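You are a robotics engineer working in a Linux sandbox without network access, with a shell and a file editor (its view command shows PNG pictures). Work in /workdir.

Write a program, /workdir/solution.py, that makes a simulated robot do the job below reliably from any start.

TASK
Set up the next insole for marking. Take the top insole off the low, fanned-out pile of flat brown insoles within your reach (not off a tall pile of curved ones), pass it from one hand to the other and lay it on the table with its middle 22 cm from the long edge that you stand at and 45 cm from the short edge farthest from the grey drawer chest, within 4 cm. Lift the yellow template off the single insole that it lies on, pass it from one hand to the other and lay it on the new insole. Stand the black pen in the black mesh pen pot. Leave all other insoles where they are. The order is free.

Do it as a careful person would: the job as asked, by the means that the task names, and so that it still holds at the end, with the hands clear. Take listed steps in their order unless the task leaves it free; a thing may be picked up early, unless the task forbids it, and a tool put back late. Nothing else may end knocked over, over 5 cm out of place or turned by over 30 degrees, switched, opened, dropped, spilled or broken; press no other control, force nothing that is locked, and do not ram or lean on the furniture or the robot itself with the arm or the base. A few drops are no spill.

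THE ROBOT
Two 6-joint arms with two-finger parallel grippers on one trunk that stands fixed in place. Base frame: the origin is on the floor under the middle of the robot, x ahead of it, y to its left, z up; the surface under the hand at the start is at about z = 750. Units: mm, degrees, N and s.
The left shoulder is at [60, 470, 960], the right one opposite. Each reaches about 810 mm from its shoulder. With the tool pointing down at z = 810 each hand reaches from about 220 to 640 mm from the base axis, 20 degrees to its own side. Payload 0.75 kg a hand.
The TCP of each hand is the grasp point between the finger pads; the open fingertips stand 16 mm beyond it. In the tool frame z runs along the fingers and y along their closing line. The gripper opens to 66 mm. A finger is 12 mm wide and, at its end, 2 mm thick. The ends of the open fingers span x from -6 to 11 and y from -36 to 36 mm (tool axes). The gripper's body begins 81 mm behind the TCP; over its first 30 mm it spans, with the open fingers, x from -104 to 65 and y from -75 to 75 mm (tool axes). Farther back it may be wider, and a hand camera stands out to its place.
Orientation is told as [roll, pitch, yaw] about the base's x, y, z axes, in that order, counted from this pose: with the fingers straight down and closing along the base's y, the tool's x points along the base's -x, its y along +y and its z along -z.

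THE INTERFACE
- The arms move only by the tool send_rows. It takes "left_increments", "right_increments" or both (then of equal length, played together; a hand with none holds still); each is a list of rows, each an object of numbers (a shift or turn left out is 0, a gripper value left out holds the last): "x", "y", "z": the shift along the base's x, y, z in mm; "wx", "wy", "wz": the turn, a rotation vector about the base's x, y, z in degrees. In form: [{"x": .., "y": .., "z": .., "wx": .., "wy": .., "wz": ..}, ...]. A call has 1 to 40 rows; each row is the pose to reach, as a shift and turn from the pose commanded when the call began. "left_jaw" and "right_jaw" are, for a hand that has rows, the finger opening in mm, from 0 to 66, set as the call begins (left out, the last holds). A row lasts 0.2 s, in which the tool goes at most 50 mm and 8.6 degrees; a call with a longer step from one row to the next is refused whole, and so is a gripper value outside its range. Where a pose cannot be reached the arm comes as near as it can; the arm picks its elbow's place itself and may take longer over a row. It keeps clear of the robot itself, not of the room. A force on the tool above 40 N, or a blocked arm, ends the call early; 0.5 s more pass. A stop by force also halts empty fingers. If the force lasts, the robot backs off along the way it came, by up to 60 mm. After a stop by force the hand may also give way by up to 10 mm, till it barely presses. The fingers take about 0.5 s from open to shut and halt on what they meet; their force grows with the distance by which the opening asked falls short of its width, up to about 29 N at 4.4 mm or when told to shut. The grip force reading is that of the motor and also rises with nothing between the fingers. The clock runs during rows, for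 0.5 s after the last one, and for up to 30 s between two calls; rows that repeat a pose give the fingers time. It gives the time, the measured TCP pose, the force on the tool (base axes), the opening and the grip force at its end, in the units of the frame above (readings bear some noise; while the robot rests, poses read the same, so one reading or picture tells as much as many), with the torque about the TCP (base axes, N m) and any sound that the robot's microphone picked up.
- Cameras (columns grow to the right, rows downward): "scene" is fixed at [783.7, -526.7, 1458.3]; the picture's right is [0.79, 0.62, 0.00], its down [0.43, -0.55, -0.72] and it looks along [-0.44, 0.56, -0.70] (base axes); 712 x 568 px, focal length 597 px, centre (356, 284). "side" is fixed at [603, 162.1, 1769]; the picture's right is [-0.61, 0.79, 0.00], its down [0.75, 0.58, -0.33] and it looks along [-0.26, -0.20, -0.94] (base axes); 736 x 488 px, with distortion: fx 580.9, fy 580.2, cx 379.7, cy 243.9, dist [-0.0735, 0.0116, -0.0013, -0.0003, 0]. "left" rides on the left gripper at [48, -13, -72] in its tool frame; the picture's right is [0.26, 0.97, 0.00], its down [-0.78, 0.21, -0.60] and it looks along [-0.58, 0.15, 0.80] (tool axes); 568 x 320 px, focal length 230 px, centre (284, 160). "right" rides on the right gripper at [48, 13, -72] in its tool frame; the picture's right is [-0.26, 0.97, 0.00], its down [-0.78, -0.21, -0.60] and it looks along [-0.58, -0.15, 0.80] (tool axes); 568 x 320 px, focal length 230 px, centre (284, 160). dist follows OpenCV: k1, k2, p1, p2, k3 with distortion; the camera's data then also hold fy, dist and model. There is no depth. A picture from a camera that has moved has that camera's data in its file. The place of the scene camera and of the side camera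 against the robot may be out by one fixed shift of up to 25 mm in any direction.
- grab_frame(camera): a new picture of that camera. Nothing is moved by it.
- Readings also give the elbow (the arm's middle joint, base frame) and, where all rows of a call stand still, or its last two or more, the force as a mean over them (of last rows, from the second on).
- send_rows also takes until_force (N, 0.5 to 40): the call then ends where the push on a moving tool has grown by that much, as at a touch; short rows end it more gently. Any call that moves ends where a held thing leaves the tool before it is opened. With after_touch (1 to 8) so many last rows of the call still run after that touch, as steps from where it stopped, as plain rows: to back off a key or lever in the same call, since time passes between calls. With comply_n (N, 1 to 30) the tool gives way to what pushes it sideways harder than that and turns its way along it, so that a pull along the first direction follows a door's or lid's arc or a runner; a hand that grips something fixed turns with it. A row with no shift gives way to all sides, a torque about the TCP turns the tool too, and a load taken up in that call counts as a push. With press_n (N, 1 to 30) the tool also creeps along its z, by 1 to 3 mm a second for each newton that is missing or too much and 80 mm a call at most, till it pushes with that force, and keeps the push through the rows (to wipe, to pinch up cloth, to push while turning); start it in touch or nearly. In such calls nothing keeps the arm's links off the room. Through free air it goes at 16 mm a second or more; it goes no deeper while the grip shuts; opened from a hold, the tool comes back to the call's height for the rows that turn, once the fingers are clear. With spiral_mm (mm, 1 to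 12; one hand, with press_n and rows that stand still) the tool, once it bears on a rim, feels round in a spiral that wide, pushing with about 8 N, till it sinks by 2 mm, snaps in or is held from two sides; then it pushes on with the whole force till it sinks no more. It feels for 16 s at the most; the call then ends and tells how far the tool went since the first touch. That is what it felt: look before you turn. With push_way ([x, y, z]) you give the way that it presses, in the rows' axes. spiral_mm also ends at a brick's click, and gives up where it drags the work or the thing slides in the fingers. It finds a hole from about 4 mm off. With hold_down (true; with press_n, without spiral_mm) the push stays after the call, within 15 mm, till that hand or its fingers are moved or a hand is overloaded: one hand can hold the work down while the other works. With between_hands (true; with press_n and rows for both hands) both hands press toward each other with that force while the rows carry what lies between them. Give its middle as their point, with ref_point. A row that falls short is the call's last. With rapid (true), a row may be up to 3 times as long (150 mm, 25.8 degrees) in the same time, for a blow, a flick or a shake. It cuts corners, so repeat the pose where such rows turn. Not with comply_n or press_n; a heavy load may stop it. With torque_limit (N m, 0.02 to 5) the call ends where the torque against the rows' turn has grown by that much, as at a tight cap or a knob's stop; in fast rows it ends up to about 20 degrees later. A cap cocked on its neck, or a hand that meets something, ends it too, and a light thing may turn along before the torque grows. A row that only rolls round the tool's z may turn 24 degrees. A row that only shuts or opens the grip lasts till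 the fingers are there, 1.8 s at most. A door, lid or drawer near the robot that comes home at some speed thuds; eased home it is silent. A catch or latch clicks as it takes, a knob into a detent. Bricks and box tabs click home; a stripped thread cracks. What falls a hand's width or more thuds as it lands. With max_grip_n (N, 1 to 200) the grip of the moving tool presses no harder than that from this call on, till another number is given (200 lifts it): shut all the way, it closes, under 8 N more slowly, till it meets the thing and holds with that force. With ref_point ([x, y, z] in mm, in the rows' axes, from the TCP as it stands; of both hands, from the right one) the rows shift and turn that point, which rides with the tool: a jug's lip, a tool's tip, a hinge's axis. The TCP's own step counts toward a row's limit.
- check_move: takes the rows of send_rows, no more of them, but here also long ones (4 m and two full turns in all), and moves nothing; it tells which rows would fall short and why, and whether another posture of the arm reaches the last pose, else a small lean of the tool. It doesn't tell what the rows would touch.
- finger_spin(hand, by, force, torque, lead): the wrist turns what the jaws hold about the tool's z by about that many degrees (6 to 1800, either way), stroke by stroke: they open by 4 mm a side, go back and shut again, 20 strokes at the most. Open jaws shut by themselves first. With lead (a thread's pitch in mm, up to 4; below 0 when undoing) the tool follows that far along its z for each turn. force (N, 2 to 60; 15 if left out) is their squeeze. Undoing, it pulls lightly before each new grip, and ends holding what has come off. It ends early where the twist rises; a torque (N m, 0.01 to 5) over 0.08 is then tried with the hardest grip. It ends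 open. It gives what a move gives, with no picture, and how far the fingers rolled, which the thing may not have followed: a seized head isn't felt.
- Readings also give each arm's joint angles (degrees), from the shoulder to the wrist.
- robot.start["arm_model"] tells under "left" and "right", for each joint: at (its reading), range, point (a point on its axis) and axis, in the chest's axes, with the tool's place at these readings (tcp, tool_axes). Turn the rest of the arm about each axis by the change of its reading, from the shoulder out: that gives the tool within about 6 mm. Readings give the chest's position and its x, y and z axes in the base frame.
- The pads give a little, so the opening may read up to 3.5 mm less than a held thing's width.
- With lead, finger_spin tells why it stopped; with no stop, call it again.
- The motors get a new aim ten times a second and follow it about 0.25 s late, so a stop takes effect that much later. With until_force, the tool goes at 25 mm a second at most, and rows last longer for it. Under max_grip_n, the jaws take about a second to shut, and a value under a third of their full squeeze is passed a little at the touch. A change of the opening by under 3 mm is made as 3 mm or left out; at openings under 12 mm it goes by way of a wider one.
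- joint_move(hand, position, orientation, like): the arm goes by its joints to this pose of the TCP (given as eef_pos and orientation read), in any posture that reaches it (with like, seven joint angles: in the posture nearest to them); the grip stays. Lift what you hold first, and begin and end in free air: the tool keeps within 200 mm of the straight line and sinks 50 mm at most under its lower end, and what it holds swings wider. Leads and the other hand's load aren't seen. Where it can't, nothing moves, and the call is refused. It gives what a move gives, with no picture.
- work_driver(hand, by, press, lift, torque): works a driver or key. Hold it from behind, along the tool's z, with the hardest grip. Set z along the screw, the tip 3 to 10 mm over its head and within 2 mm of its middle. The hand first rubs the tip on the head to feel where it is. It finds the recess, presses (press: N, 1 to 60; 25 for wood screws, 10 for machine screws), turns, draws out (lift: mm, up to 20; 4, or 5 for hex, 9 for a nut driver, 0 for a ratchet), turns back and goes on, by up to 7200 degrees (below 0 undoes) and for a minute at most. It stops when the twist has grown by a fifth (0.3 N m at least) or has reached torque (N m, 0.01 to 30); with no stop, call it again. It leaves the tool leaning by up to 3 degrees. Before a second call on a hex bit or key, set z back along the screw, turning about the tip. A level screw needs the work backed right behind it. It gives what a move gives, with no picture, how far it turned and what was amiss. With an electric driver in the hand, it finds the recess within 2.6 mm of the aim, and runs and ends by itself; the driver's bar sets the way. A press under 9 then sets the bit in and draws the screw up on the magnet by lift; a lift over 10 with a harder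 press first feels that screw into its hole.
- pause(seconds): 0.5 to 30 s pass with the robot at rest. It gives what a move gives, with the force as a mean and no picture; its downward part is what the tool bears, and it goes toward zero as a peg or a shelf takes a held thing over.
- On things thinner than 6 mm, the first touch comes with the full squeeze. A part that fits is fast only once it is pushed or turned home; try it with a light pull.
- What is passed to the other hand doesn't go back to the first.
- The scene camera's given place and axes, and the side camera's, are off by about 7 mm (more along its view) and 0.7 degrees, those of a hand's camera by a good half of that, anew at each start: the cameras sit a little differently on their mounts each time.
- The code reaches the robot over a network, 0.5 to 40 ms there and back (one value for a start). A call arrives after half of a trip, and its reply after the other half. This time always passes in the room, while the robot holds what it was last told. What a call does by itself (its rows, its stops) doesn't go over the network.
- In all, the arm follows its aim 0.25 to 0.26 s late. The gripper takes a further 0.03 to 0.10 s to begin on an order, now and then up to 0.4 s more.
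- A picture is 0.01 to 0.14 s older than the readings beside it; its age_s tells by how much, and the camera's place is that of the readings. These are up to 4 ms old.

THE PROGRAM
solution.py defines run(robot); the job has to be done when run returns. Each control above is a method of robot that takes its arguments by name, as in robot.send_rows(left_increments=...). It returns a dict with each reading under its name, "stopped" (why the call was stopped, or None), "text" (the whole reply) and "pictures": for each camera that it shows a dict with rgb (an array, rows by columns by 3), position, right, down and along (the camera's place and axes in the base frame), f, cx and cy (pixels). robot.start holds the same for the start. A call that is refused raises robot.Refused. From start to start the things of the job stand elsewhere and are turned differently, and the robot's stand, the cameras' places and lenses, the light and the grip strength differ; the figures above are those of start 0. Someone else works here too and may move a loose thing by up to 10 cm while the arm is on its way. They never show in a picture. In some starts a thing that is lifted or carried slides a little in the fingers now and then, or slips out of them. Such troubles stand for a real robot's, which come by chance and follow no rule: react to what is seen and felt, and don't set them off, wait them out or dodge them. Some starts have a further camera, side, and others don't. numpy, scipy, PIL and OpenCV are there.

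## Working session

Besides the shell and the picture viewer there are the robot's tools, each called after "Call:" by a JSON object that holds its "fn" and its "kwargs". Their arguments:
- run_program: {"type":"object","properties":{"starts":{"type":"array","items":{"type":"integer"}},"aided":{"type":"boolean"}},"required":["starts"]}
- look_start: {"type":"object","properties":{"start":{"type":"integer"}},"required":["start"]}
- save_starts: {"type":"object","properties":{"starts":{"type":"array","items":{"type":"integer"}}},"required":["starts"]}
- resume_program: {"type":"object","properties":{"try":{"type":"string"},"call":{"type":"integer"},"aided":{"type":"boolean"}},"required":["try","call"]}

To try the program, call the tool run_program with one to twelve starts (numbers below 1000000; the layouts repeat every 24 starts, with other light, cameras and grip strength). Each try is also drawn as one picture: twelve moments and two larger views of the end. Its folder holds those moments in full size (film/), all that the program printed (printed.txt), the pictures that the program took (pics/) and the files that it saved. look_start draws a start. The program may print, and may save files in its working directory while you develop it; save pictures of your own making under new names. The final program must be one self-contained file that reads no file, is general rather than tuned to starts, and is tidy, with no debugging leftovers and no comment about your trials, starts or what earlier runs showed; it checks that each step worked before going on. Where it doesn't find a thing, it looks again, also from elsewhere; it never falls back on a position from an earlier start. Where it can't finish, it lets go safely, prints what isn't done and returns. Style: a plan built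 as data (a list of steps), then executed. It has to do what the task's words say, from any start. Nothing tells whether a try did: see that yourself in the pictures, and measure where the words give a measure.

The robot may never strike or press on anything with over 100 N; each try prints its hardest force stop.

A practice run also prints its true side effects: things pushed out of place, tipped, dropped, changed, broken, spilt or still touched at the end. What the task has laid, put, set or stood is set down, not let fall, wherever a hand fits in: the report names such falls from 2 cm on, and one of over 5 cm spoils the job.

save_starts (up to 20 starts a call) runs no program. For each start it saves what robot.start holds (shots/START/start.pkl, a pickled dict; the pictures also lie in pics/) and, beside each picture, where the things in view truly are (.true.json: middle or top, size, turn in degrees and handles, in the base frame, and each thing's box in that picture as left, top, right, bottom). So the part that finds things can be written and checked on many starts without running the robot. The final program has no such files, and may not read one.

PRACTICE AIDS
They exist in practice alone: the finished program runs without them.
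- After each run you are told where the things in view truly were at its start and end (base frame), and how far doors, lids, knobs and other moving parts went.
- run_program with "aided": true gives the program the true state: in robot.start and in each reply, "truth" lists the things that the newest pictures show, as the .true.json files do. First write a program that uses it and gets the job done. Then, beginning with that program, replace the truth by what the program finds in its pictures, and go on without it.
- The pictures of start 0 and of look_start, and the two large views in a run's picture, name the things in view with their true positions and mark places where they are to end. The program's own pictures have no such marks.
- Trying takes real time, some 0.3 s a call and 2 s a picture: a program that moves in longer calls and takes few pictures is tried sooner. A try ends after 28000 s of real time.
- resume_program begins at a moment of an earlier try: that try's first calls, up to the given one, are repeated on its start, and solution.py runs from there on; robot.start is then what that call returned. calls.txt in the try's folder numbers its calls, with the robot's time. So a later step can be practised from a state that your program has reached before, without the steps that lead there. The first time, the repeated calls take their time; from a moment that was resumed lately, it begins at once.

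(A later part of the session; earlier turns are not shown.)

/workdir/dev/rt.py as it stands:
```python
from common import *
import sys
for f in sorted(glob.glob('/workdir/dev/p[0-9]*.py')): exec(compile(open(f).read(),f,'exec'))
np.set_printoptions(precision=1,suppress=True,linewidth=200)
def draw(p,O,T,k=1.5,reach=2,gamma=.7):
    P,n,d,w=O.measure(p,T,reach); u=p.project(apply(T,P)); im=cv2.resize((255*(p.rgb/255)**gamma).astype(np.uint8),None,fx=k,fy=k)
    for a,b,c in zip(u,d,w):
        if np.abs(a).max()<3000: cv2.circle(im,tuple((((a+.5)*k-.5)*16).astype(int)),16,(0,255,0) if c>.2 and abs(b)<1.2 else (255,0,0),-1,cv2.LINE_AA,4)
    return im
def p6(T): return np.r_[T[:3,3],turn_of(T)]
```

```bash
cd /workdir/dev && sed -n 292,340p p5_job.py; cat mix.py; cat p3_shape.py p3b_models.py
```

```text
        seen, share = max((piece.fit(picture, tipped(expected, angle), 5, 3) for angle in (0, 7, 14, 22, -7)),
                          key=lambda match: match[1])
        tip = difference(expected, seen)[3:] @ hinge[:3, 1]
        if share > 0.6:
            piece.frame, piece.in_hand = seen, inverse(arm.pose) @ tipped(seen, np.clip(tip, -2, 2) - tip)
        return tip if share > 0.45 else 20

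    def withdraw(self, arm):
        """Draws the open fingers back along their length, then up."""
        arm.move(arm.pose @ shifted(z=-50), 8)
        arm.move(raised(arm.pose, max(60, SAFE_HEIGHT - 40 - arm.pose[2, 3])))

    def let_go(self, thing, depth):
        """Lowers a thing till something bears it, and leaves it there."""
        arm = thing.holder
        borne = arm.touch_down(depth)
        self.check_hold(thing)
        if not borne:
            thing.mishaps += 1
            raise Trouble(f"nothing bears the {thing.name}")
        arm.set_jaw(min(66, thing.width + 35))
        thing.holder, thing.set_down = None, True
        self.withdraw(arm)

    # ------------------------------------------------------------ the pen

    def stances(self, hold):
        """The tool's poses in which a pen that is held like this stands in the pot."""
        x, y = self.pot.frame[:2, 3] - self.right.shoulder[:2]
        azimuth = np.degrees(np.arctan2(y, x))
        end = 0 if hold[0, 3] < 0 else 180
        for tilt, turn in itertools.product((10, 18, 25), (140, 130, 150, 115, 100, -140, -125, -110)):
            tip = level(self.pot.frame[:3, 3], azimuth + turn) @ shifted(0.45 * tilt, 0, 3)
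            yield tip @ turned(y=90 - tilt) @ level((-PEN_LENGTH / 2, 0, -5), end) @ hold

    def room_in_pot(self, stance):
        return self.room(self.right, [raised(stance, 130), stance, stance @ shifted(z=-50)])

    def take_pen(self):
        arm, pen = self.right, self.pen
        if pen.holder:
            return
        pen.frame = levelled(pen.frame)
        holds = [turned(z=end) @ grip(-52, 0, 0, lean) for end in (0, 180) for lean in (15, 25, 5, -5)]
        hold = choose(holds, lambda hold: min(self.room(arm, [raised(pen.frame @ hold, 120), pen.frame @ hold]),
                                              max(map(self.room_in_pot, self.stances(hold)))), "take the pen")
        self.travel(arm, raised(pen.frame @ hold, 120))
        self.track(arm, pen, 6, 0.5)
from rt import *
ims=[]
for a in sys.argv[1:]:
    run,n=a.split(':'); F,M,PICS=pickle.load(open(glob.glob(f'/workdir/runs/{run}')[0]+'/fits.pkl','rb')); n=int(n)
    fs=[f for f in F if f[1]==n]
    if fs:
        name,num,raw,P,us,g,T,q,pts=max(fs,key=lambda f:f[7]); p=Picture(raw); p.pose=P; p.usable=us
        O={'ins':INSOLE,'tpl':TEMPLATE}.get(name) or globals()[name.upper()]
        if name=='ins': O=O.scaled(np.ptp(pts,axis=0)/np.ptp(O.points,axis=0))
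        im=draw(p,O,T,1.15 if p.rgb.shape[0]==320 else .8)
        e=cv2.resize(us,im.shape[1::-1]); im[cv2.Canny(e*255,50,100)>0]=(0,0,255)
        if p.rgb.shape[0]==320: im=im[::-1,::-1]
    else:
        im=PICS[n]['rgb']
        im=cv2.resize(im[::-1,::-1],None,fx=1.15,fy=1.15) if im.shape[0]==320 else cv2.resize(im,None,fx=368/im.shape[0],fy=368/im.shape[0],interpolation=cv2.INTER_AREA)
    ims.append(label(np.ascontiguousarray(im),a))
save('z.png',sheet(ims,3 if len(ims)>4 else 2))


# ---------------------------------------------------------------- flat things, found by their outline

class Outline:
    """The rim of a thing in its own frame: its length along x, z up from the plane that it rests on.

    It has one or more parts, all of which must be seen. A part is a list of stretches, and a stretch is
    (rounding of the edge, half height of its wall, points counterclockwise)."""

    def __init__(self, colour, parts, grain, yaws=range(-180, 180, 6), band=None):
        self.colour, self.grain, self.yaws, self.band = colour, grain, yaws, band
        points, tangents, traits = [], [], []
        for part, stretches in enumerate(parts):
            for rounding, wall, corners in stretches:
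                run = np.r_[0, np.cumsum(length(np.diff(corners, axis=0)))]
                curve = CubicSpline(run, corners, bc_type="periodic" if corners[0] == corners[-1] else "natural")
                at = np.linspace(2, run[-1] - 2, max(2, int(run[-1] / 4)))
                points.append(curve(at))
                tangents.append(unit(curve(at, 1)))
                traits += [(part, rounding, wall)] * len(at)
        self.points, self.tangents = np.vstack(points), np.vstack(tangents)
        self.part, self.rounding, self.wall = np.array(traits).T
        self.normals = unit(np.cross(self.tangents, (0, 0, 1)))

    def scaled(self, factors):
        """The outline of the same thing, squashed or stretched along its axes."""
        other = copy.copy(self)
        other.points, other.tangents = self.points * factors, unit(self.tangents * factors)
        other.normals = unit(np.cross(other.tangents, (0, 0, 1)))
        return other

    def stencil(self, part, yaw):
        """A filter for maps of the table that answers where this part of the rim has the colour inside it."""
        half = int(length(self.points[:, :2]).max() / self.grain) + 4
        kernel = np.zeros((2 * half + 1,) * 2, np.float32)
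        points, normals = self.points[self.part == part], self.normals[self.part == part]
        for offset, weight in ((-1.1, 1), (1.6, -1)):
            cells = apply(turned(z=yaw), points / self.grain + offset * normals)[:, :2].round().astype(int)
            np.add.at(kernel, tuple(cells.T + half), weight / len(points))
        return kernel

    def search(self, picture, middle, radius, count):
        """The likeliest poses of the thing, lying level within a radius of a point and at its height, with scores."""
        extent = radius + length(self.points[:, :2]).max() + 10
        axes = [np.arange(max(middle[0] - extent, 100), middle[0] + extent, self.grain),
                np.arange(middle[1] - extent, middle[1] + extent, self.grain), [middle[2]]]
        ground = np.stack(np.meshgrid(*axes, indexing="ij"), -1)[:, :, 0]
        maps = {}
        for part in np.unique(self.part):
            pixels = picture.project(ground + (0, 0, self.points[self.part == part, 2].mean()))
            maps[part] = np.float32((self.colour(picture.sample(pixels)) - 0.5) * picture.shows(pixels))
        near, peaks, found = length(ground - middle) < radius, [], []
        for yaw in self.yaws:
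            score = near * np.min([cv2.filter2D(layer, -1, self.stencil(part, yaw), borderType=cv2.BORDER_CONSTANT)
                                   for part, layer in maps.items()], 0)
            tops = (score > 0.12) & (score == cv2.dilate(score, np.ones((9, 9))))
            peaks += sorted(zip(score[tops], map(tuple, ground[tops]), [yaw] * tops.sum()))[-count:]
        for score, place, yaw in sorted(peaks, reverse=True):
            frame = level(place, yaw)
            if len(found) < count and all(length(difference(frame, other)) > 25 for other, _ in found):
                found.append((frame, score))
        return found

    def silhouette(self, picture, frame):
        """The points of the rim that form its edge in the picture, their pixels, and the outward normals there."""
        eye = apply(inverse(frame), picture.eye)
        outward = unit(np.cross(self.tangents, eye - self.points))
        outward *= np.sign(eye[2] - self.points[:, 2:])
        rim = self.points + (outward - self.normals) * self.rounding[:, None]
        rim[:, 2] += self.wall * np.clip(8 * outward[:, 2], -1, 1)
        pixels = picture.project(apply(frame, rim))
        along = unit(picture.project(apply(frame, rim + self.tangents)) - pixels)
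        normals = np.c_[along[:, 1], -along[:, 0]]
        side = ((picture.project(apply(frame, rim + outward)) - pixels) * normals).sum(1)
        return rim, pixels, normals * np.sign(side)[:, None]

    def measure(self, picture, frame, reach):
        """The rim's points, their normals in the picture, the gaps to the edges found, and how clear these are.

        Where the rim lies on something of its own colour, the light band along it stands in for its edge."""
        points, pixels, normals = self.silhouette(picture, frame)
        gaps, clarity = find_edges(picture, pixels, normals, reach, self.colour)
        if self.band is not None and reach <= 3:
            band = self.points - self.normals * self.band[0] + (0, 0, self.band[1])
            middle, across, along = (picture.project(apply(frame, band + k)) for k in (0, self.normals, self.tangents))
            across, along = across - middle, along - middle
            offsets, light = find_ridges(picture, middle, across, along, reach)
            backed = self.colour(picture.sample(pixels[:, None] + 4 * normals[:, None]))[:, 0] > 0.5
            use = backed & (clarity < 0.3)
            points[use], clarity[use] = band[use], 0.6 * light[use]
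            gaps[use] = (offsets * (across * normals).sum(1))[use]
        return points, normals, gaps, clarity

    def refined(self, picture, frame, guess, spread, reaches):
        """The pose that the edges lead to from a first one, and the share of the rim in view that bears it out."""
        for reach in reaches:
            points, normals, gaps, clarity = self.measure(picture, frame, reach)
            frame = adjusted(picture, frame, guess, spread, points, normals, gaps, clarity * trust(gaps, reach))
        points, _, gaps, clarity = self.measure(picture, frame, 2)
        shown = picture.shows(picture.project(apply(frame, points))[None])
        borne_out = ramp(clarity, 0.05, 0.25) * ramp(np.abs(gaps), 1.8, 0.8)
        return frame, borne_out.sum() / max(shown.sum(), 0.4 * len(points))

    def fit(self, picture, guess, shift=6.0, turn=1.5):
        """The best pose near a guess that may be out by about this shift and turn, and how well it fits."""
        spread = np.r_[np.broadcast_to(shift, 3), np.broadcast_to(turn, 3)]
        fine = (4, 3, 3, 2, 2)
        rough, _ = self.refined(picture, guess, guess, spread, (30, 24, 18, 12, 8, 6))
        ray = unit(rough[:3, 3] - picture.eye)
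        starts = [guess] + [shifted(*ray * k) @ rough for k in (0, -4, 4, -8, 8, -14, 14)]
        return max((self.refined(picture, start, guess, spread, fine) for start in starts),
                   key=lambda found: found[1] - 0.04 * length((found[0][:3, 3] - guess[:3, 3]) / spread[:3]))


INSOLE_RIM = [
    (127.0, 3.7), (122.4, 20.1), (109.2, 32.8), (90.5, 42.8), (66.5, 46.3), (41.4, 43.5), (21.6, 35.9), (3.8, 28.8),
    (-13.6, 25.2), (-31.0, 25.2), (-53.5, 27.9), (-76.0, 30.1), (-93.6, 29.5), (-111.0, 23.7), (-121.9, 12.2),
    (-125.2, -0.1), (-123.2, -10.9), (-114.4, -23.3), (-98.4, -31.0), (-78.5, -33.3), (-56.0, -32.9), (-31.0, -33.0),
    (-8.6, -34.7), (11.4, -38.9), (31.4, -43.6), (54.0, -45.8), (77.0, -43.4), (97.6, -36.1), (113.4, -24.6),
    (122.7, -10.9), (127.0, 3.7)]


def arch(x):
    """The height of the middle of an insole's edge over the plane that it rests on."""
    return 3.0 + 5.0 * np.sin(np.pi * ramp(x, -127, 35)) ** 2


INSOLE = Outline(brown, [[(2.2, 0.67, [(x, y, arch(x)) for x, y in INSOLE_RIM])]], grain=4, band=(3.3, 2.7))
INSOLE_BAND = Outline(seam, [[(0, 0, [(x, y, arch(x) + 2.7) for x, y in INSOLE_RIM])]], grain=3,
                      yaws=range(-180, 180, 3))
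TEMPLATE = Outline(yellow, [[
    (0.8, 0, [(59.7, -37.1, 9.5), (73.5, -37.1, 9.0), (90.0, -32.3, 9.4), (102.5, -25.4, 9.5), (111.8, -14.3, 9.5),
              (114.8, 1.4, 9.4), (110.0, 17.0, 9.1), (100.3, 27.6, 8.9), (91.4, 33.2, 8.2)]),
    (0.8, 0, [(91.1, 33.2, 9.1), (90.5, 43.2, 8.7)]),
    (1.0, 2.8, [(89.9, 44.7, 4.3), (71.0, 49.6, 2.9), (47.7, 50.6, 4.0)]),
    (0.8, 0, [(47.2, 48.9, 8.1), (47.3, 40.2, 8.4)]),
    (0.8, 0, [(46.6, 40.3, 8.3), (29.5, 35.6, 8.2), (10.1, 27.7, 8.8), (-9.4, 21.7, 9.6), (-26.8, 20.0, 10.2),
              (-43.4, 20.5, 10.3)]),
    (0.8, 0, [(-44.0, 20.3, 11.4), (-44.5, 36.5, 11.0)]),
    (1.0, 2.8, [(-45.2, 37.6, 6.8), (-65.0, 37.2, 6.5)]),
    (0.8, 0, [(-65.1, 35.7, 10.3), (-64.9, 21.4, 10.8)]),
    (0.8, 0, [(-65.6, 21.5, 8.5), (-84.7, 21.7, 8.6), (-99.6, 20.2, 7.3), (-110.9, 12.2, 7.0), (-114.0, -1.2, 6.9),
              (-108.2, -13.4, 7.3), (-95.9, -18.8, 7.8), (-79.8, -18.9, 9.0)]),
    (0.8, 0, [(-79.8, -19.9, 8.8), (-79.2, -34.4, 9.4)]),
    (1.0, 2.4, [(-77.9, -35.6, 4.7), (-51.4, -33.9, 4.4)]),
    (0.8, 0, [(-52.6, -32.0, 10.2), (-52.9, -17.7, 10.0)]),
    (0.8, 0, [(-51.2, -16.9, 10.4), (-28.8, -14.7, 10.4), (-8.6, -15.3, 9.5), (6.7, -18.8, 9.0), (16.4, -23.0, 9.0)]),
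    (0.8, 0, [(15.9, -24.2, 7.7), (17.2, -33.6, 8.5)]),
    (1.0, 2.8, [(18.8, -36.8, 3.9), (39.4, -44.9, 3.6), (60.4, -49.6, 3.7)]),
    (0.8, 0, [(59.4, -47.0, 8.7), (58.7, -37.5, 8.5)])]], grain=4)


def pen_side(side):
    """One side of the pen's dark cap, label, grip and cone, with the ends of the first two."""
    flanks = [(4.9, -75, 4.9, -64, 4.9), (4.5, -56, 4.5, -27, 4.5), (5.2, 22, 5.2, 56, 5.2), (2.5, 56, 5.0, 72, 1.0)]
    ends = [(-75, 4.9), (-56, 4.5), (22, 5.2)] if side > 0 else [(-64, 4.9), (-27, 4.5)]
    return ([(rounding, 0, [(x1, side * y1, 5), (x0, side * y0, 5)][::side]) for rounding, x0, y0, x1, y1 in flanks]
            + [(0, 2, [(x, side * y, 5), (x, -side * y, 5)]) for x, y in ends])


def circle(radius, height, count=16):
    angles = 2 * np.pi / count * np.r_[:count, 0]
    return [(radius * np.cos(angle), radius * np.sin(angle), height) for angle in angles]


PEN = Outline(dark, [pen_side(1), pen_side(-1)], grain=2.5, yaws=range(-180, 180, 4))
POT = Outline(dark, [[(1.8, 1.3, circle(40.5, 95))], [(1.0, 1.0, circle(41, 2))]], grain=2, yaws=[0])
CORNER = Outline(tabletop, [[(0, 0, [(0, -50, 0), (0, -250, 0)])], [(0, 0, [(250, 0, 0), (50, 0, 0)])]],
                 grain=5, yaws=range(-30, 31, 3))
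POT_RADIUS, POT_HEIGHT, PEN_LENGTH = 41.0, 98.0, 150.0


def pen_in_pot(picture, pot):
    """How clearly a picture shows both dark ends of a pen that leans in the pot, whichever way it leans."""
    feet = [(x, y, 4) for x in range(-36, 37, 4) for y in range(-36, 37, 4) if np.hypot(x, y) < 37]
    pairs = apply(pot, list(itertools.product(feet, circle(36, POT_HEIGHT, 60))))
    foot, axis = pairs[:, :1], unit(pairs[:, 1:] - pairs[:, :1])
    light = np.log(cv2.GaussianBlur(picture.rgb.mean(-1), (0, 0), 1) + 12)
    rings = picture.project(apply(pot, [circle(40.5, 95), circle(40, 2)]))
    clear = cv2.polylines(picture.usable.copy(), rings.round().astype(np.int32), True, 0, 9)

    def darkness(marks):
        points = foot + axis * marks[:, None]
        aside = unit(np.cross(axis, points - picture.eye))
        left, middle, right = (picture.sample(picture.project(points + k * aside), light) for k in (-9, 0, 9))
        counts = picture.sample(picture.project(points), clear)
        return (np.clip(np.minimum(left, right) - middle, -0.2, 0.6) * counts).sum(1) / np.maximum(counts.sum(1), 6)

    front, back = np.arange(14, 52, 4), np.r_[104:130:3, 141:149:3]
    return max(np.minimum(darkness(front), darkness(back)).max(),
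               np.minimum(darkness(PEN_LENGTH - front), darkness(PEN_LENGTH - back)).max())
```

```bash
cd /workdir/dev && grep -n "TROUBLE" -B2 ../runs/043_start2411/log.txt | cut -c1-200; python3 mix.py 043_start2411:76 043_start2411:79 043_start2411:93 043_start2409:79; cat dbg.py
```

```text
125-[79 t=121]   truth ins(426,82,812 y21 t3) tem(415,25,759 y-5 t3) pen(578,-331,825 y-21 t71) pot(556,-324,799 y-87 t0)
126-[79 t=121]   fit ins pic 79 [429.1  82.6 811.6   1.9  -4.4  18. ] d [ 3.4  2.4  0.   2.4 -4.3 -2.4] q=0.45
127:[79 t=121] TROUBLE the insole is not in the left hand
--
155-[93 t=148]   truth ins(425,81,812 y21 t4) tem(415,25,759 y-5 t3) pen(578,-331,825 y-21 t71) pot(556,-324,799 y-87 t0)
156-[93 t=148]   fit ins pic 93 [425.5  82.1 806.9   2.7   0.7  17.3] d [ 1.3  1.4 -3.4  2.6 -1.5 -2.7] q=0.41
157:[93 t=148] TROUBLE the insole is not in the left hand
--
228-[146 t=226]   truth ins(428,79,813 y20 t2) tem(415,25,759 y-5 t3) pen(578,-331,825 y-21 t71) pot(556,-324,799 y-87 t0)
229-[146 t=226]   fit ins pic 146 [432.2  81.4 806.7   2.6  -1.8  17.2] d [ 5.3  1.8 -5.7  2.6 -1.7 -2.4] q=0.44
230:[146 t=226] TROUBLE the insole is not in the left hand
--
260-[162 t=255]   truth ins(427,82,810 y21 t3) tem(415,25,759 y-5 t3) pen(578,-331,825 y-21 t71) pot(556,-324,799 y-87 t0)
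261-[162 t=255]   fit ins pic 162 [428.3  83.4 805.1   2.6   0.   17.8] d [ 3.4  1.7 -2.3  2.3 -1.7 -2.3] q=0.40
262:[162 t=255] TROUBLE the insole is not in the left hand
--
339-[217 t=334]   truth ins(427,85,809 y22 t6) tem(415,25,759 y-5 t3) pen(578,-331,825 y-21 t71) pot(556,-324,799 y-87 t0)
340-[217 t=334]   fit ins pic 217 [424.4  83.8 805.2  -0.2   4.   17.9] d [-0.7  0.2 -3.7  1.  -0.5 -2.9] q=0.42
341:[217 t=334] TROUBLE the insole is not in the left hand
--
367-[229 t=357]   truth ins(429,79,816 y21 t4) tem(415,25,759 y-5 t3) pen(578,-331,825 y-21 t71) pot(556,-324,799 y-87 t0)
368-[229 t=357]   fit ins pic 229 [431.3  79.3 808.1  -0.2   2.4  17.4] d [ 4.5 -0.2 -6.   0.6  0.3 -3.4] q=0.39
369:[229 t=357] TROUBLE the insole is not in the left hand


# ---- development only
import pickle, time, sys
np.set_printoptions(precision=1, suppress=True, linewidth=220)
_LOG = open("log.txt", "w"); _FITS = []; _PICS = {}; _ST = {"n": 0, "t": 0, "truth": {}, "pic": 0}
def log(*a):
    print(f"[{_ST['n']} t={_ST['t']:.0f}]", *a, file=_LOG, flush=True)
def p6(T): return np.r_[T[:3, 3], turn_of(T)]
def t6(T): return np.r_[T[:3, 3], turn_of(T @ DOWN)]
class Spy:
    def __init__(s, r):
        s.r, s.start, s.Refused = r, r.start, r.Refused; s.see(r.start)
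    def see(s, o):
        _ST["t"] = o.get("t", _ST["t"])
        for t in o.get("truth", []) or []: _ST["truth"][t["name"]] = t
    def __getattr__(s, k):
        def f(**a):
            o = getattr(s.r, k)(**a); _ST["n"] += 1; s.see(o); _ST["last"] = o
            for key in o:
                if "reach" in key or "sound" in key or "slip" in key or (key == "stopped" and o[key]): log("!!", key, o[key])
            if o.get("stopped"): log("TEXT", o["text"][:300].replace("\n", " | "))
            if k == "grab_frame":
                _ST["pic"] += 1
                for c, p in o["pictures"].items(): p["num"] = _ST["n"]; p["cam"] = c; _PICS[_ST["n"]] = p
                if o.get("truth") and _ST.get("watch"):
                    now = " ".join("%s(%d,%d,%d y%d t%d)" % (t["name"].split()[-1][:3], *t["centre"], t.get("yaw", 0), t.get("tilt", 0)) for t in o["truth"] if t["name"] in _ST["watch"] and t["centre"][2] >= _ST.get("zmin", 0))
                    if now != _ST.get("was"): log("  truth", now)
                    _ST["was"] = now
            return o
        return f
_move = Arm.move; _MOVES = []
def _m(self, target, *a, **k):
    d = length(difference(self.pose, target)[:3])
    try: _move(self, target, *a, **k)
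    finally:
        log(self.name[0], f"move {d:.0f} ->", t6(target), "err", difference(target, self.pose), "F", _ST["last"].get(self.name + "_force"), "op", self.opening)
Arm.move = _m
_jaw = Arm.set_jaw
def _j(self, o, *a, **k):
    p = self.pose; r = _jaw(self, o, *a, **k); log(self.name[0], "jaw", o, "->", self.opening, _ST["last"].get(self.name + "_grasp_force"), "moved", difference(p, self.pose)); return r
Arm.set_jaw = _j
_pinit = Picture.__init__
def _pi(self, data): _pinit(self, data); self.num = data.get("num", 0); self.raw = data
Picture.__init__ = _pi
_fit = Outline.fit
def _f(self, picture, guess, *a, **k):
    T, q = _fit(self, picture, guess, *a, **k); name = {brown: "ins", yellow: "tpl", tabletop: "corner"}.get(self.colour) or ("pot" if self.grain == 2 else "pen")
    log("  fit", name, "pic", picture.num, p6(T), "d", difference(guess, T), f"q={q:.2f}")
    _FITS.append((name, picture.num, picture.raw, picture.pose.copy(), picture.usable, guess, T, q, self.points)); return T, q
Outline.fit = _f
def _wrap(name):
    f = getattr(Job, name)
    def g(self, *a, **k):
        _ST["job"] = self
        if name not in ("track", "regard"): log("==", name, *[getattr(x, "name", "") for x in a])
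        r = f(self, *a, **k)
        if name == "track": log("  rel", t6(r))
        if name == "regard": log("  tip %.1f" % r)
        if name == "check_pot": log("  pen placed", self.pen.placed)
        if name == "find" and a[1].frame is not None: log("  found", a[1].name, p6(a[1].frame), "cal %.2f" % a[0].mount_share)
        if name == "find_goal": log("  goal", p6(self.goal))
        return r
    setattr(Job, name, g)
for _n in "find track find_goal take_pen stand_pen check_pot take hand_over lay_insole lay_template let_go check_insole check_template recover put_aside regard".split(): _wrap(_n)
_tr = Arm.trim
def _t2(self, seen, true, spread):
    r = _tr(self, seen, true, spread)
    if min(spread) < 100: log("  trim", difference(seen, true), "left", difference(r, true), "skew", self.skew)
    return r
Arm.trim = _t2
_td = Arm.touch_down
def _t(self, *a, **k):
    z = self.told[2, 3]; _ST["fz"] = []; r = _td(self, *a, **k); log("touch_down", round(z - self.told[2, 3], 1), r, t6(self.pose), "steps", " ".join("%.1f/%.0f" % (z - a, b) for a, b in _ST["fz"])); return r
_rd = Arm.read
def _r(self, reply): _rd(self, reply); _ST.setdefault("fz", []).append((self.told[2, 3], self.upthrust))
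Arm.read = _r
Arm.touch_down = _t
_ti = Trouble.__init__
def _tt(self, *a): _ti(self, *a); log("TROUBLE", *a)
Trouble.__init__ = _tt
_pip = pen_in_pot
def pen_in_pot(picture, pot):
    v = _pip(picture, pot); log("  pen_in_pot pic", picture.num, "%.2f" % v); return v
_ST["watch"] = ("right insole", "pen", "pen pot", "left marking template")
_run = run
def run(robot):
    try: _run(Spy(robot))
    except Trouble as e: print("TROUBLE", e)
    finally: pickle.dump((_FITS, _MOVES, _PICS), open("fits.pkl", "wb")); print("calls", _ST["n"], "pics", _ST["pic"], "t", _ST["t"])Traceback (most recent call last):
  File "/workdir/dev/mix.py", line 14, in <module>
    im=PICS[n]['rgb']
       ~~~~^^^
KeyError: 79
```

```bash
cd /workdir/dev && grep -n "hand_over insole" -A16 ../runs/043_start2409/log.txt | cut -c1-160 | head -40; python3 mix.py 043_start2411:76 043_start2411:79 043_start2411:93 043_start2411:229
```

```text
117:[76 t=115] == hand_over insole
118-[77 t=117] l move 0 -> [368.4 154.5 863.7   7.5   6.    0.1] err [ 0.1 -0.3  0.7  0.  -0.   0. ] F [6.5, -5.6, -6.2] op 46.2
119-[78 t=119] l move 96 -> [381.3  59.1 863.3   6.3   6.5  20.1] err [-1.2  1.8 -5.8  1.1 -0.2 -0.1] F [-16.8, 20.4, -0.6] op 46.2
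120-[79 t=120] l move 29 -> [381.3  59.1 829.    6.3   6.5  20.1] err [ 0.3  0.5  1.1 -0.1 -0.5  0.3] F [2.9, -3.9, 5.7] op 46.2
121-[80 t=120]   truth ins(419,77,818 y21 t0) tem(315,25,759 y-5 t3) pen(581,-346,815 y-25 t54) pot(574,-342,799 y-176 t0)
122-[80 t=120]   fit ins pic 80 [420.3  77.3 813.4  -0.9  -0.1  21. ] d [-0.3 -0.7 -1.1 -0.7  0.2  0.6] q=0.87
123-[80 t=120]   fit ins pic 80 [420.4  77.4 813.4  -1.   -0.1  21. ] d [ 1.3 -0.9  4.7  1.7 -6.3 -0.2] q=0.87
124-[80 t=120]   fit ins pic 80 [416.8  77.2 808.4  -2.2  10.3  21.7] d [-0.2 -1.   5.3  1.1 -2.9 -0.3] q=0.36
125-[80 t=120]   fit ins pic 80 [413.5  78.5 803.5  -3.9  18.8  21. ] d [-0.4  0.7  6.4  0.3 -2.4 -1.8] q=0.32
126-[80 t=120]   fit ins pic 80 [420.4  77.4 813.5  -0.4  -0.3  20.9] d [-0.9 -0.1 -6.8 -2.6  6.6  1.4] q=0.88
127-[80 t=120]   tip 0.2
128-[81 t=125] r move 367 -> [241.7 -53.7 928.1   7.8 -44.8  20. ] err [ 0.2 -2.6 -9.6 -1.  -0.   0. ] F [0.6, -13.9, 1.3] op 66.0
129-[82 t=127] r move 84 -> [268.4  18.8 891.    7.8 -44.8  20. ] err [-1.8 -0.4 -4.  -0.3  0.  -0.1] F [-2.6, -14.6, -0.1] op 66.0
130-[83 t=127]   truth ins(419,78,816 y21 t1) tem(315,25,759 y-5 t3) pen(581,-346,815 y-25 t54) pot(574,-342,799 y-176 t0)
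131-[83 t=127]   fit ins pic 83 [417.4  85.  811.6   0.1   0.4  20.1] d [-3.   7.5 -2.   0.4  0.7 -0.8] q=0.79
132-[83 t=127]   trim [ 3.  -7.5  2.  -0.4 -0.7  0.8] left [ 1.2 -5.4  1.3 -0.2 -0.6  1.2] skew [-0.8  1.2 -2.2  2.1  3.6 -0.1]
133-[84 t=128] r move 59 -> [301.1  39.4 844.1   7.7 -44.3  18.8] err [-1.4 -2.8 -1.7 -0.1 -0.2  0.1] F [-4.9, -13.9, 5.2] op 66.0
```

View /workdir/view/z.png

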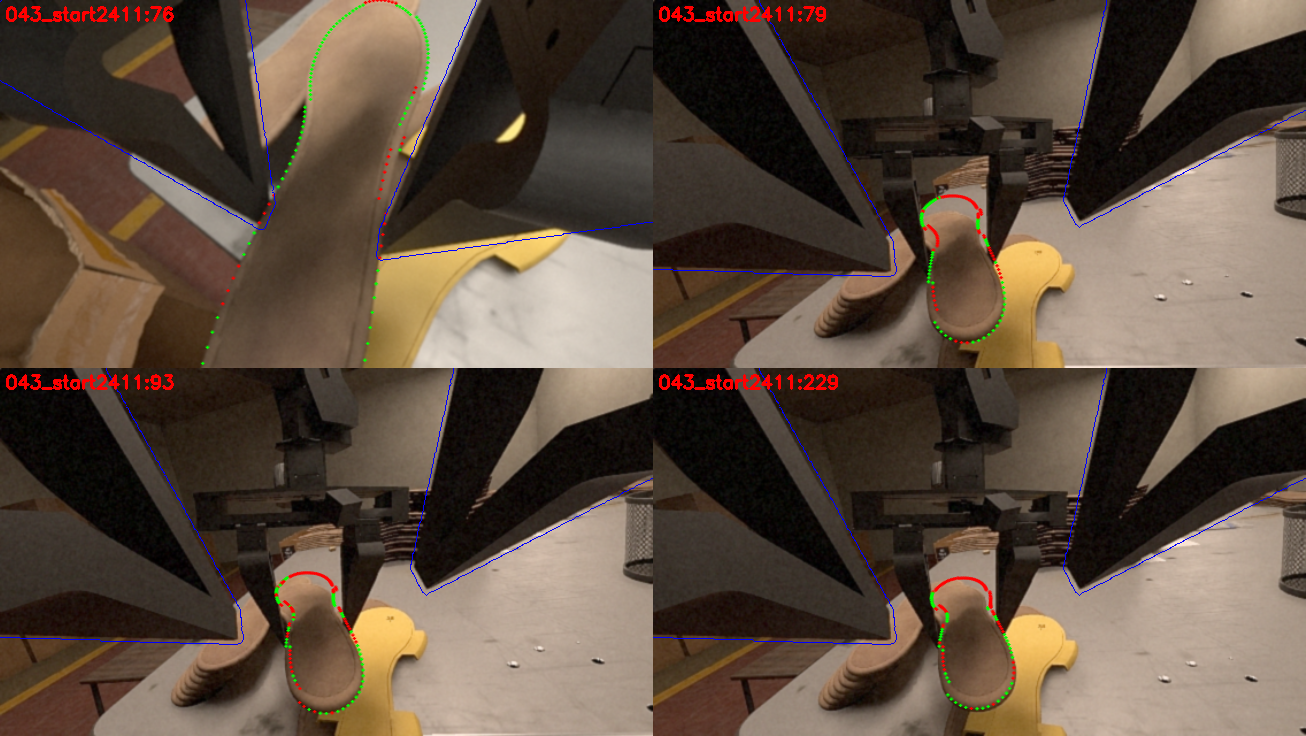

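```bash
cd /workdir/dev && cat rt.py p2_picture.py && sed -n 1,223p p4_arm.py
```

```text
from common import *
import sys
for f in sorted(glob.glob('/workdir/dev/p[0-9]*.py')): exec(compile(open(f).read(),f,'exec'))
np.set_printoptions(precision=1,suppress=True,linewidth=200)
def draw(p,O,T,k=1.5,reach=2,gamma=.7):
    P,n,d,w=O.measure(p,T,reach); u=p.project(apply(T,P)); im=cv2.resize((255*(p.rgb/255)**gamma).astype(np.uint8),None,fx=k,fy=k)
    for a,b,c in zip(u,d,w):
        if np.abs(a).max()<3000: cv2.circle(im,tuple((((a+.5)*k-.5)*16).astype(int)),16,(0,255,0) if c>.2 and abs(b)<1.2 else (255,0,0),-1,cv2.LINE_AA,4)
    return im
def p6(T): return np.r_[T[:3,3],turn_of(T)]

# ---------------------------------------------------------------- pictures

def camera_pose(data):
    frame = np.eye(4)
    axes = np.array([data["right"], data["down"], data["along"]], float).T
    frame[:3, :3] = Rotation.from_matrix(axes).as_matrix()
    frame[:3, 3] = data["position"]
    return frame


class Picture:
    """An undistorted picture and the pose of the camera that took it."""

    def __init__(self, data):
        self.focal = np.array([data["f"], data.get("fy", data["f"])], float)
        self.centre = np.array([data["cx"], data["cy"]], float)
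        self.pose = camera_pose(data)
        rgb = np.ascontiguousarray(data["rgb"], np.uint8)
        if data.get("dist") is not None:
            matrix = np.array([[self.focal[0], 0, self.centre[0]], [0, self.focal[1], self.centre[1]], [0, 0, 1]])
            rgb = cv2.undistort(rgb, matrix, np.array(data["dist"], float))
        self.rgb = cv2.GaussianBlur(rgb.astype(np.float32), (0, 0), 0.6)
        self.usable = np.ones(rgb.shape[:2], np.uint8)

    @property
    def eye(self):
        return self.pose[:3, 3]

    def project(self, points):
        local = apply(inverse(self.pose), points)
        return local[..., :2] / np.maximum(local[..., 2:], 1.0) * self.focal + self.centre

    def sample(self, pixels, layer=None):
        """The values at these pixels (an array of rows by columns by 2); zero outside the picture."""
        pixels = np.clip(pixels, -9999, 9999).astype(np.float32)
        return cv2.remap(self.rgb if layer is None else layer, pixels, None, cv2.INTER_LINEAR)

    def shows(self, pixels):
        return self.sample(pixels, np.pad(self.usable[1:-1, 1:-1], 1).astype(np.float32)) > 0.99


def hues(rgb):
    """The logarithms of red over green and of green over blue, which shade leaves alone."""
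    logs = np.log(rgb + 4.0)
    return logs[..., 0] - logs[..., 1], logs[..., 1] - logs[..., 2]


def yellow(rgb):
    red, green = hues(rgb)
    plain = ramp(green, 0.42, 0.58) * ramp(red, 0.50, 0.38) * ramp(rgb[..., 0], 70, 105)
    glaring = ramp(rgb[..., 0], 215, 240) * ramp(green - red, 0.12, 0.22) * ramp(green, 0.16, 0.26)
    return np.maximum(plain, glaring)


def brown(rgb):
    red, green = hues(rgb)
    return (ramp(red + green, 0.20, 0.36) * ramp(green, 0.62, 0.50) * ramp(red - green, 0.30, 0.18)
            * ramp(rgb[..., 0], 30, 50) * ramp(np.minimum(green - red, (rgb[..., 0] - 200) / 180), 0.22, 0.12))


def seam(rgb):
    """What is brown and lighter than its surroundings, like the band along an insole's rim."""
    light = rgb.mean(-1)
    return brown(rgb) * ramp(light / (cv2.medianBlur(light.astype(np.uint8), 5) + 0.5), 1.0, 1.05)


def grey(rgb):
    red, green = hues(rgb)
    return ramp(np.abs(red + green - 0.05), 0.34, 0.24)


def black(rgb):
    return ramp(rgb.max(-1), 85, 50)


def tabletop(rgb):
    """The table and the flat things on it."""
    return np.maximum(ramp(rgb[..., 2], 45, 72), yellow(rgb) * ramp(rgb[..., 0], 140, 170))


def dark(rgb):
    """What is not as light as the bare table near it."""
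    light = rgb.mean(-1) * grey(rgb)
    table = cv2.dilate(cv2.medianBlur(light.astype(np.uint8), 9), np.ones((17, 17)))
    return ramp(light / np.maximum(table, 70), 0.82, 0.60)


def find_edges(picture, pixels, normals, reach, colour):
    """Looks along each outward normal for the place where this colour ends.

    Gives the distances in pixels and, from 0 to 1, how clear each edge is."""
    spacing, side = 0.5, 5
    half = int(reach / spacing)
    steps = np.arange(-half - side, half + side + 1) * spacing
    path = pixels[:, None] + normals[:, None] * steps[:, None]
    rgb, shown = picture.sample(path), picture.shows(path)
    match = colour(rgb)
    inner, outer, middle = slice(0, -2 * side), slice(2 * side, None), slice(side, -side)
    change = rgb[:, outer] - rgb[:, inner]
    slope = np.maximum((np.gradient(rgb, axis=1)[:, middle] * unit(change)).sum(-1), 0)
    clarity = match[:, inner] * (1 - match[:, outer]) * shown[:, inner] * shown[:, outer] * ramp(length(change), 8, 35)
    score = slope / (length(change) + 30) * clarity * np.exp(-0.5 * (steps[middle] / (reach + 1)) ** 2)
    rows, best = np.arange(len(pixels)), np.clip(score.argmax(1), 1, 2 * half - 1)
    before, peak, after = (slope[rows, best + k] for k in (-1, 0, 1))
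    fraction = np.clip(0.5 * (before - after) / np.minimum(before - 2 * peak + after, -1e-6), -1, 1)
    return steps[middle][best] + fraction * spacing, clarity[rows, best] * (score[rows, best] > 0.03)


def find_ridges(picture, pixels, across, along, reach):
    """Looks for the middle of a light band; across and along are the pixels that one mm makes at each place.

    Gives the distances in mm and, from 0 to 1, how clear each band is."""
    spacing, side = 0.25, 12
    half = int(reach / spacing)
    steps = np.arange(-half - side, half + side + 1) * spacing
    path = pixels[:, None] + across[:, None] * steps[:, None]
    light = sum(np.log(picture.sample(path + along[:, None] * k).sum(-1) + 12) for k in (-3, -1, 1, 3)) / 4
    light = ndimage.gaussian_filter1d(light, 0.7 / spacing, axis=1)
    height = light[:, side:-side] - (light[:, :-2 * side] + light[:, 2 * side:]) / 2
    rows = np.arange(len(pixels))
    best = (height * np.exp(-0.5 * (steps[side:-side] / (reach + 1)) ** 2)).argmax(1)
    inside = (best > 0) & (best < 2 * half) & picture.shows(path).all(1)
    return steps[side:-side][best], ramp(height[rows, best], 0.01, 0.08) * inside


def adjusted(picture, frame, guess, spread, points, normals, gaps, weights):
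    """One least-squares step that moves a thing's points onto the edges found for them.

    spread tells how far (three shifts, three turns) the pose may be from the guess."""
    seen = picture.project(apply(frame, points))
    slopes = np.array([((picture.project(apply(moved(frame, step), points)) - seen) * normals).sum(1)
                       for step in 0.01 * np.eye(6)]).T / 0.01
    pull = np.asarray(spread, float) ** -2
    system = (slopes.T * weights) @ slopes + np.diag(pull)
    return moved(frame, np.linalg.solve(system, slopes.T @ (gaps * weights) + pull * difference(frame, guess)))


def trust(gaps, reach):
    """Weights that let far edges count little."""
    return 1 / (1 + (gaps / max(0.6, reach / 2.5)) ** 2) ** 2 / max(0.7, reach / 2) ** 2


# ---------------------------------------------------------------- the arms

DOWN = turned(y=180)
UPPER_ARM, FOREARM, HAND, ELBOW_SET = 305.9, 300.0, 199.7, 11.25
JOINT_LIMITS = np.array([(-175, -104, 2, -170, -105, -170), (175, 70, 178, 170, 124, 170)])
FRICTION = np.array([0.13, 1.2, 0.33, 0.08, 0.11, 0.05])
JOINT_ERRORS = np.array([1.5, 2.0, 3.5, 3.5, 5.0, 3.5])
TIP = np.array([4.5, 0.0, 16.0])


class Linkage:
    """The kinematics of one arm."""

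    def __init__(self, name):
        self.side = 1 if name == "left" else -1
        self.shoulder = np.array([60.0, 470.0 * self.side, 960.0])
        self.home = level(self.shoulder, -15 * self.side) @ shifted(270, 0, 40) @ DOWN

    def forward(self, angles):
        swing, lift, elbow, roll, bend, twist = angles
        return (pose(self.shoulder, (0, 0, -self.side * swing)) @ turned(y=lift + ELBOW_SET) @ shifted(z=UPPER_ARM)
                @ turned(y=elbow - ELBOW_SET) @ pose((0, 0, FOREARM), (0, 0, -self.side * roll)) @ turned(y=bend)
                @ pose((0, 0, HAND), (0, 0, -self.side * twist)))

    def slopes(self, angles, carried=np.eye(4)):
        """The shift and turn that one degree of each joint gives to a frame that the tool carries."""
        start = self.forward(angles) @ carried
        ends = [self.forward(angles + step) @ carried for step in 0.01 * np.eye(6)]
        return np.array([difference(start, end) for end in ends]).T / 0.01

    def wrist(self, frame):
        return apply(frame, (0, 0, -HAND)) - self.shoulder

    def angles(self, frame):
        """The joint angles for a pose of the tool, with the elbow up and the wrist bent forward."""
        wrist = self.wrist(frame)
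        span = np.clip(length(wrist), 50, UPPER_ARM + FOREARM - 0.01)
        azimuth, slope = np.degrees(np.arctan2([wrist[1], length(wrist[:2])], [wrist[0], wrist[2]]))
        upper, lower = (np.degrees(np.arccos((a * a + span * span - b * b) / (2 * a * span)))
                        for a, b in ((UPPER_ARM, FOREARM), (FOREARM, UPPER_ARM)))
        rest = inverse(turned(z=azimuth) @ turned(y=slope + lower)) @ frame
        roll, twist = -self.side * np.degrees(np.arctan2([rest[1, 2], rest[2, 1]], [rest[0, 2], -rest[2, 0]]))
        return np.array([-self.side * azimuth, slope - upper - ELBOW_SET, upper + lower + ELBOW_SET,
                         roll, np.degrees(np.arccos(np.clip(rest[2, 2], -1, 1))), twist])

    def room(self, frame):
        """By how many mm or degrees this pose stays clear of the arm's limits; below 0 it is out of reach."""
        angles = self.angles(frame)
        return min(598 - length(self.wrist(frame)), (angles - JOINT_LIMITS[0]).min(), (JOINT_LIMITS[1] - angles).min())

    def ease(self, frame):
        """The same for the range in which the arm moves well: not stretched, and with its wrist bent."""
        angles = self.angles(frame)
        return min(self.room(frame) - 8, 568 - length(self.wrist(frame)), 2 * (angles[4] - 20))


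class Trouble(Exception):
    """A step did not come out as it should."""


def finger_lines(opening):
    """For each finger, the corners of its outline as the hand's camera sees it, in the tool frame."""
    corners = np.array([(14.15, 12.3, -8.5), (9.5, 0.3, 16.45), (-0.4, 0.0, 15.5), (-9.5, 2.5, -9.5)])
    return [(corners + (0, opening / 2, 0)) * (1, side, 1) for side in (1, -1)]


class Arm(Linkage):
    """One arm with its gripper and its camera."""

    def __init__(self, robot, name):
        super().__init__(name)
        self.robot, self.name = robot, name
        self.read(robot.start)
        self.forget_command()
        # The joints' readings are out by a skew, which mostly turns the tool and hardly shifts it where it works.
        lever = self.slopes(self.angles(self.home @ shifted(-200, 0, 150)))[:3]
        self.skew, self.doubt = np.zeros(6), np.linalg.inv(np.diag(JOINT_ERRORS ** -2) + lever.T @ lever / 4)
        self.told_mount = inverse(self.told) @ camera_pose(robot.start["pictures"][name])
        self.mount, self.mount_share = self.told_mount, 0.0
        self.calibrate(Picture(robot.start["pictures"][name]))

    @property
    def pose(self):
        """Where the tool is: as the motors tell it, corrected by the skew."""
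        return self.forward(self.angles(self.told) + self.skew)

    def trim(self, seen, true, spread):
        """Learns the skew from a thing seen whose pose is known to within a spread; gives the corrected sight."""
        carried, error = inverse(self.pose) @ seen, difference(seen, true)
        slopes = self.slopes(self.angles(self.told) + self.skew, carried)
        self.doubt += np.diag((0.12 * JOINT_ERRORS) ** 2) * (0.2, 0.1, 0.1, 0.3, 0.3, 1)
        weights = np.linalg.inv(slopes @ self.doubt @ slopes.T + np.diag(np.square(spread)))
        if error @ weights @ error < 25:
            gain = self.doubt @ slopes.T @ weights
            self.skew, self.doubt = self.skew + gain @ error, self.doubt - gain @ slopes @ self.doubt
        return self.pose @ carried

    def read(self, reply):
        roll, pitch, yaw = reply[f"{self.name}_orientation"]
        self.told = level(reply[f"{self.name}_eef_pos"], yaw) @ turned(y=pitch) @ turned(x=roll) @ DOWN
        self.opening, self.upthrust = reply[f"{self.name}_opening"], reply[f"{self.name}_force"][2]

    def forget_command(self):
        self.command, self.lead, self.pressing = self.angles(self.told), np.zeros(6), False

    def send(self, steps, jaw=None, **options):
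        if jaw is not None:
            options[f"{self.name}_jaw"] = float(jaw)
        options[f"{self.name}_increments"] = [dict(zip(("x", "y", "z", "wx", "wy", "wz"), map(float, step)))
                                              for step in steps]
        reply = self.robot.send_rows(**options)
        self.read(reply)
        if reply["stopped"]:
            self.forget_command()
            raise Trouble(f"the {self.name} arm was stopped: {reply['stopped']}")

    def play(self, commands, jaw=None):
        """Sends the way from the first of these sets of joint angles through the others, and rests at its end."""
        path = [self.forward(commands[0])]
        for command in commands[1:]:
            start, way = path[-1], difference(path[-1], self.forward(command))
            count = int(max(length(way[:3]) / 48, length(way[3:]) / 8)) + 1
            path += [moved(start, way * k / count) for k in range(1, count + 1)]
        path += path[-1:] * 2
        for first in range(0, len(path) - 1, 40):
            self.send([difference(path[first], frame) for frame in path[first + 1:first + 41]], jaw)
        self.command = commands[-1]

    def move(self, target, pace=30.0, jaw=None):
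        """Goes straight to a pose, pace mm a row. Each joint is led by as much as its friction holds it back."""
        start, angles = self.pose, self.angles(self.told)
        if self.room(target) < min(self.room(start), 0) - 6:
            raise Trouble(f"the {self.name} hand cannot reach that far")
        lag = np.clip(self.command - angles, -FRICTION, FRICTION)
        lead = np.clip(self.lead, lag - 0.8, lag + 0.8)
        commands, way = [self.command if self.pressing else angles + lead], difference(start, target)
        count = int(np.ceil(max(length(way[:3]) / pace, length(way[3:]) / min(5.0, pace / 4), 1)))
        for row in range(1, count + 1):
            wanted = self.angles(moved(start, way * row / count)) - self.skew
            turning = np.abs(wanted - angles) > 0.04
            lead = np.where(turning, FRICTION * np.sign(wanted - angles), lead)
            if row == 1:
                commands.append(angles + lead)
            angles = np.where(turning, wanted, angles)
            commands.append(angles + lead)
        self.play(commands, jaw)
        self.lead, self.pressing = lead, False
        if not self.is_at(target, 40):
            raise Trouble(f"the {self.name} hand has not got where it was sent")

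    def is_at(self, target, within):
        error = difference(self.pose, target)
        return length(error[:3]) < within and length(error[3:]) < 0.5 + 0.4 * within

    def settle(self, target, within, pace=30.0):
        """Goes to a pose and corrects until the readings agree with it."""
        for _ in range(3):
            if not self.is_at(target, within):
                self.move(target, pace)

    def touch_down(self, depth, step=4.0):
        """Sinks in steps till the tool is held up or has sunk by depth, and eases off; tells if it was held up."""
        top = self.told[2, 3]
        self.move(raised(self.pose, -min(step, depth)), 5)
        sunk, unloaded = [0, top - self.told[2, 3]], self.upthrust
        while (rest := depth - sunk[-1]) > 0.7:
            stalled = len(sunk) > 2 and sunk[-1] - sunk[-3] < 0.7 * step
            resisted = sunk[-1] - sunk[-2] < 0.6 * step and self.upthrust > unloaded + 5.5
            if stalled or resisted:
                break
            self.pressing = True
            self.play([self.command, self.angles(raised(self.forward(self.command), -min(step, rest + 0.5)))])
            sunk.append(top - self.told[2, 3])
        self.ease_off()
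        return rest > 0.7

    def ease_off(self):
        """Takes the weight off what the tool has touched, without lifting the tool."""
        if self.pressing:
            angles = self.angles(self.told)
            self.lead = 0.4 * FRICTION * np.sign(self.angles(raised(self.told, 5)) - angles)
            self.play([self.command, angles + self.lead])
            self.pressing = False

    def set_jaw(self, opening, **options):
        self.send([np.zeros(6)] * 8, opening, **options)

    def look(self):
        """A picture from the hand's camera, with its true place on the hand and without the fingers."""
        picture = Picture(self.robot.grab_frame(camera=self.name)["pictures"][self.name])
        self.told = picture.pose @ inverse(self.told_mount)
        if self.mount_share < 0.95 and self.opening > 60:
            self.calibrate(picture)
        picture.pose = self.pose @ self.mount
        for back, heel, toe, front in finger_lines(self.opening):
            corners = [heel + 2.9 * (back - heel), heel, toe, toe + 3.4 * (front - toe)]
            hull = cv2.convexHull(picture.project(apply(self.pose, corners)).round().astype(np.int32))
            cv2.fillConvexPoly(picture.usable, hull, 0)
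            cv2.polylines(picture.usable, [hull], True, 0, 5)
        return picture

    def calibrate(self, picture):
        """Finds how the camera sits on the hand from where the dark fingers show against a lighter ground."""
        points, tangents = [], []
        for side, corners in zip((-1, 1), finger_lines(self.opening)):
            for start, end in zip(corners, corners[1:]):
                points += [start + (end - start) * share for share in np.linspace(0.1, 0.9, 10)]
                tangents += [side * unit(end - start)] * 10
        points = np.array(points)
        for depth, aside in itertools.product((0, -12, 12), ((0, 0), (6, 6), (6, -6), (-6, 6), (-6, -6))):
            frame = shifted(*depth * picture.pose[:3, 2]) @ self.told @ shifted(*aside)
            for reach in (30, 20, 14, 8, 4, 3, 2, 2):
                pixels = picture.project(apply(frame, points))
                along = unit(picture.project(apply(frame, points + tangents)) - pixels)
                normals = np.c_[along[:, 1], -along[:, 0]]
                gaps, clarity = find_edges(picture, pixels, normals, reach, black)
                frame = adjusted(picture, frame, self.told, (6, 6, 6, 0.25, 0.25, 0.25), points, normals, gaps,
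                                 clarity * trust(gaps, 2 * reach))
            share = np.mean((clarity > 0.3) & (np.abs(gaps) < 1))
            if share > self.mount_share:
                self.mount, self.mount_share = inverse(frame) @ picture.pose, share
```

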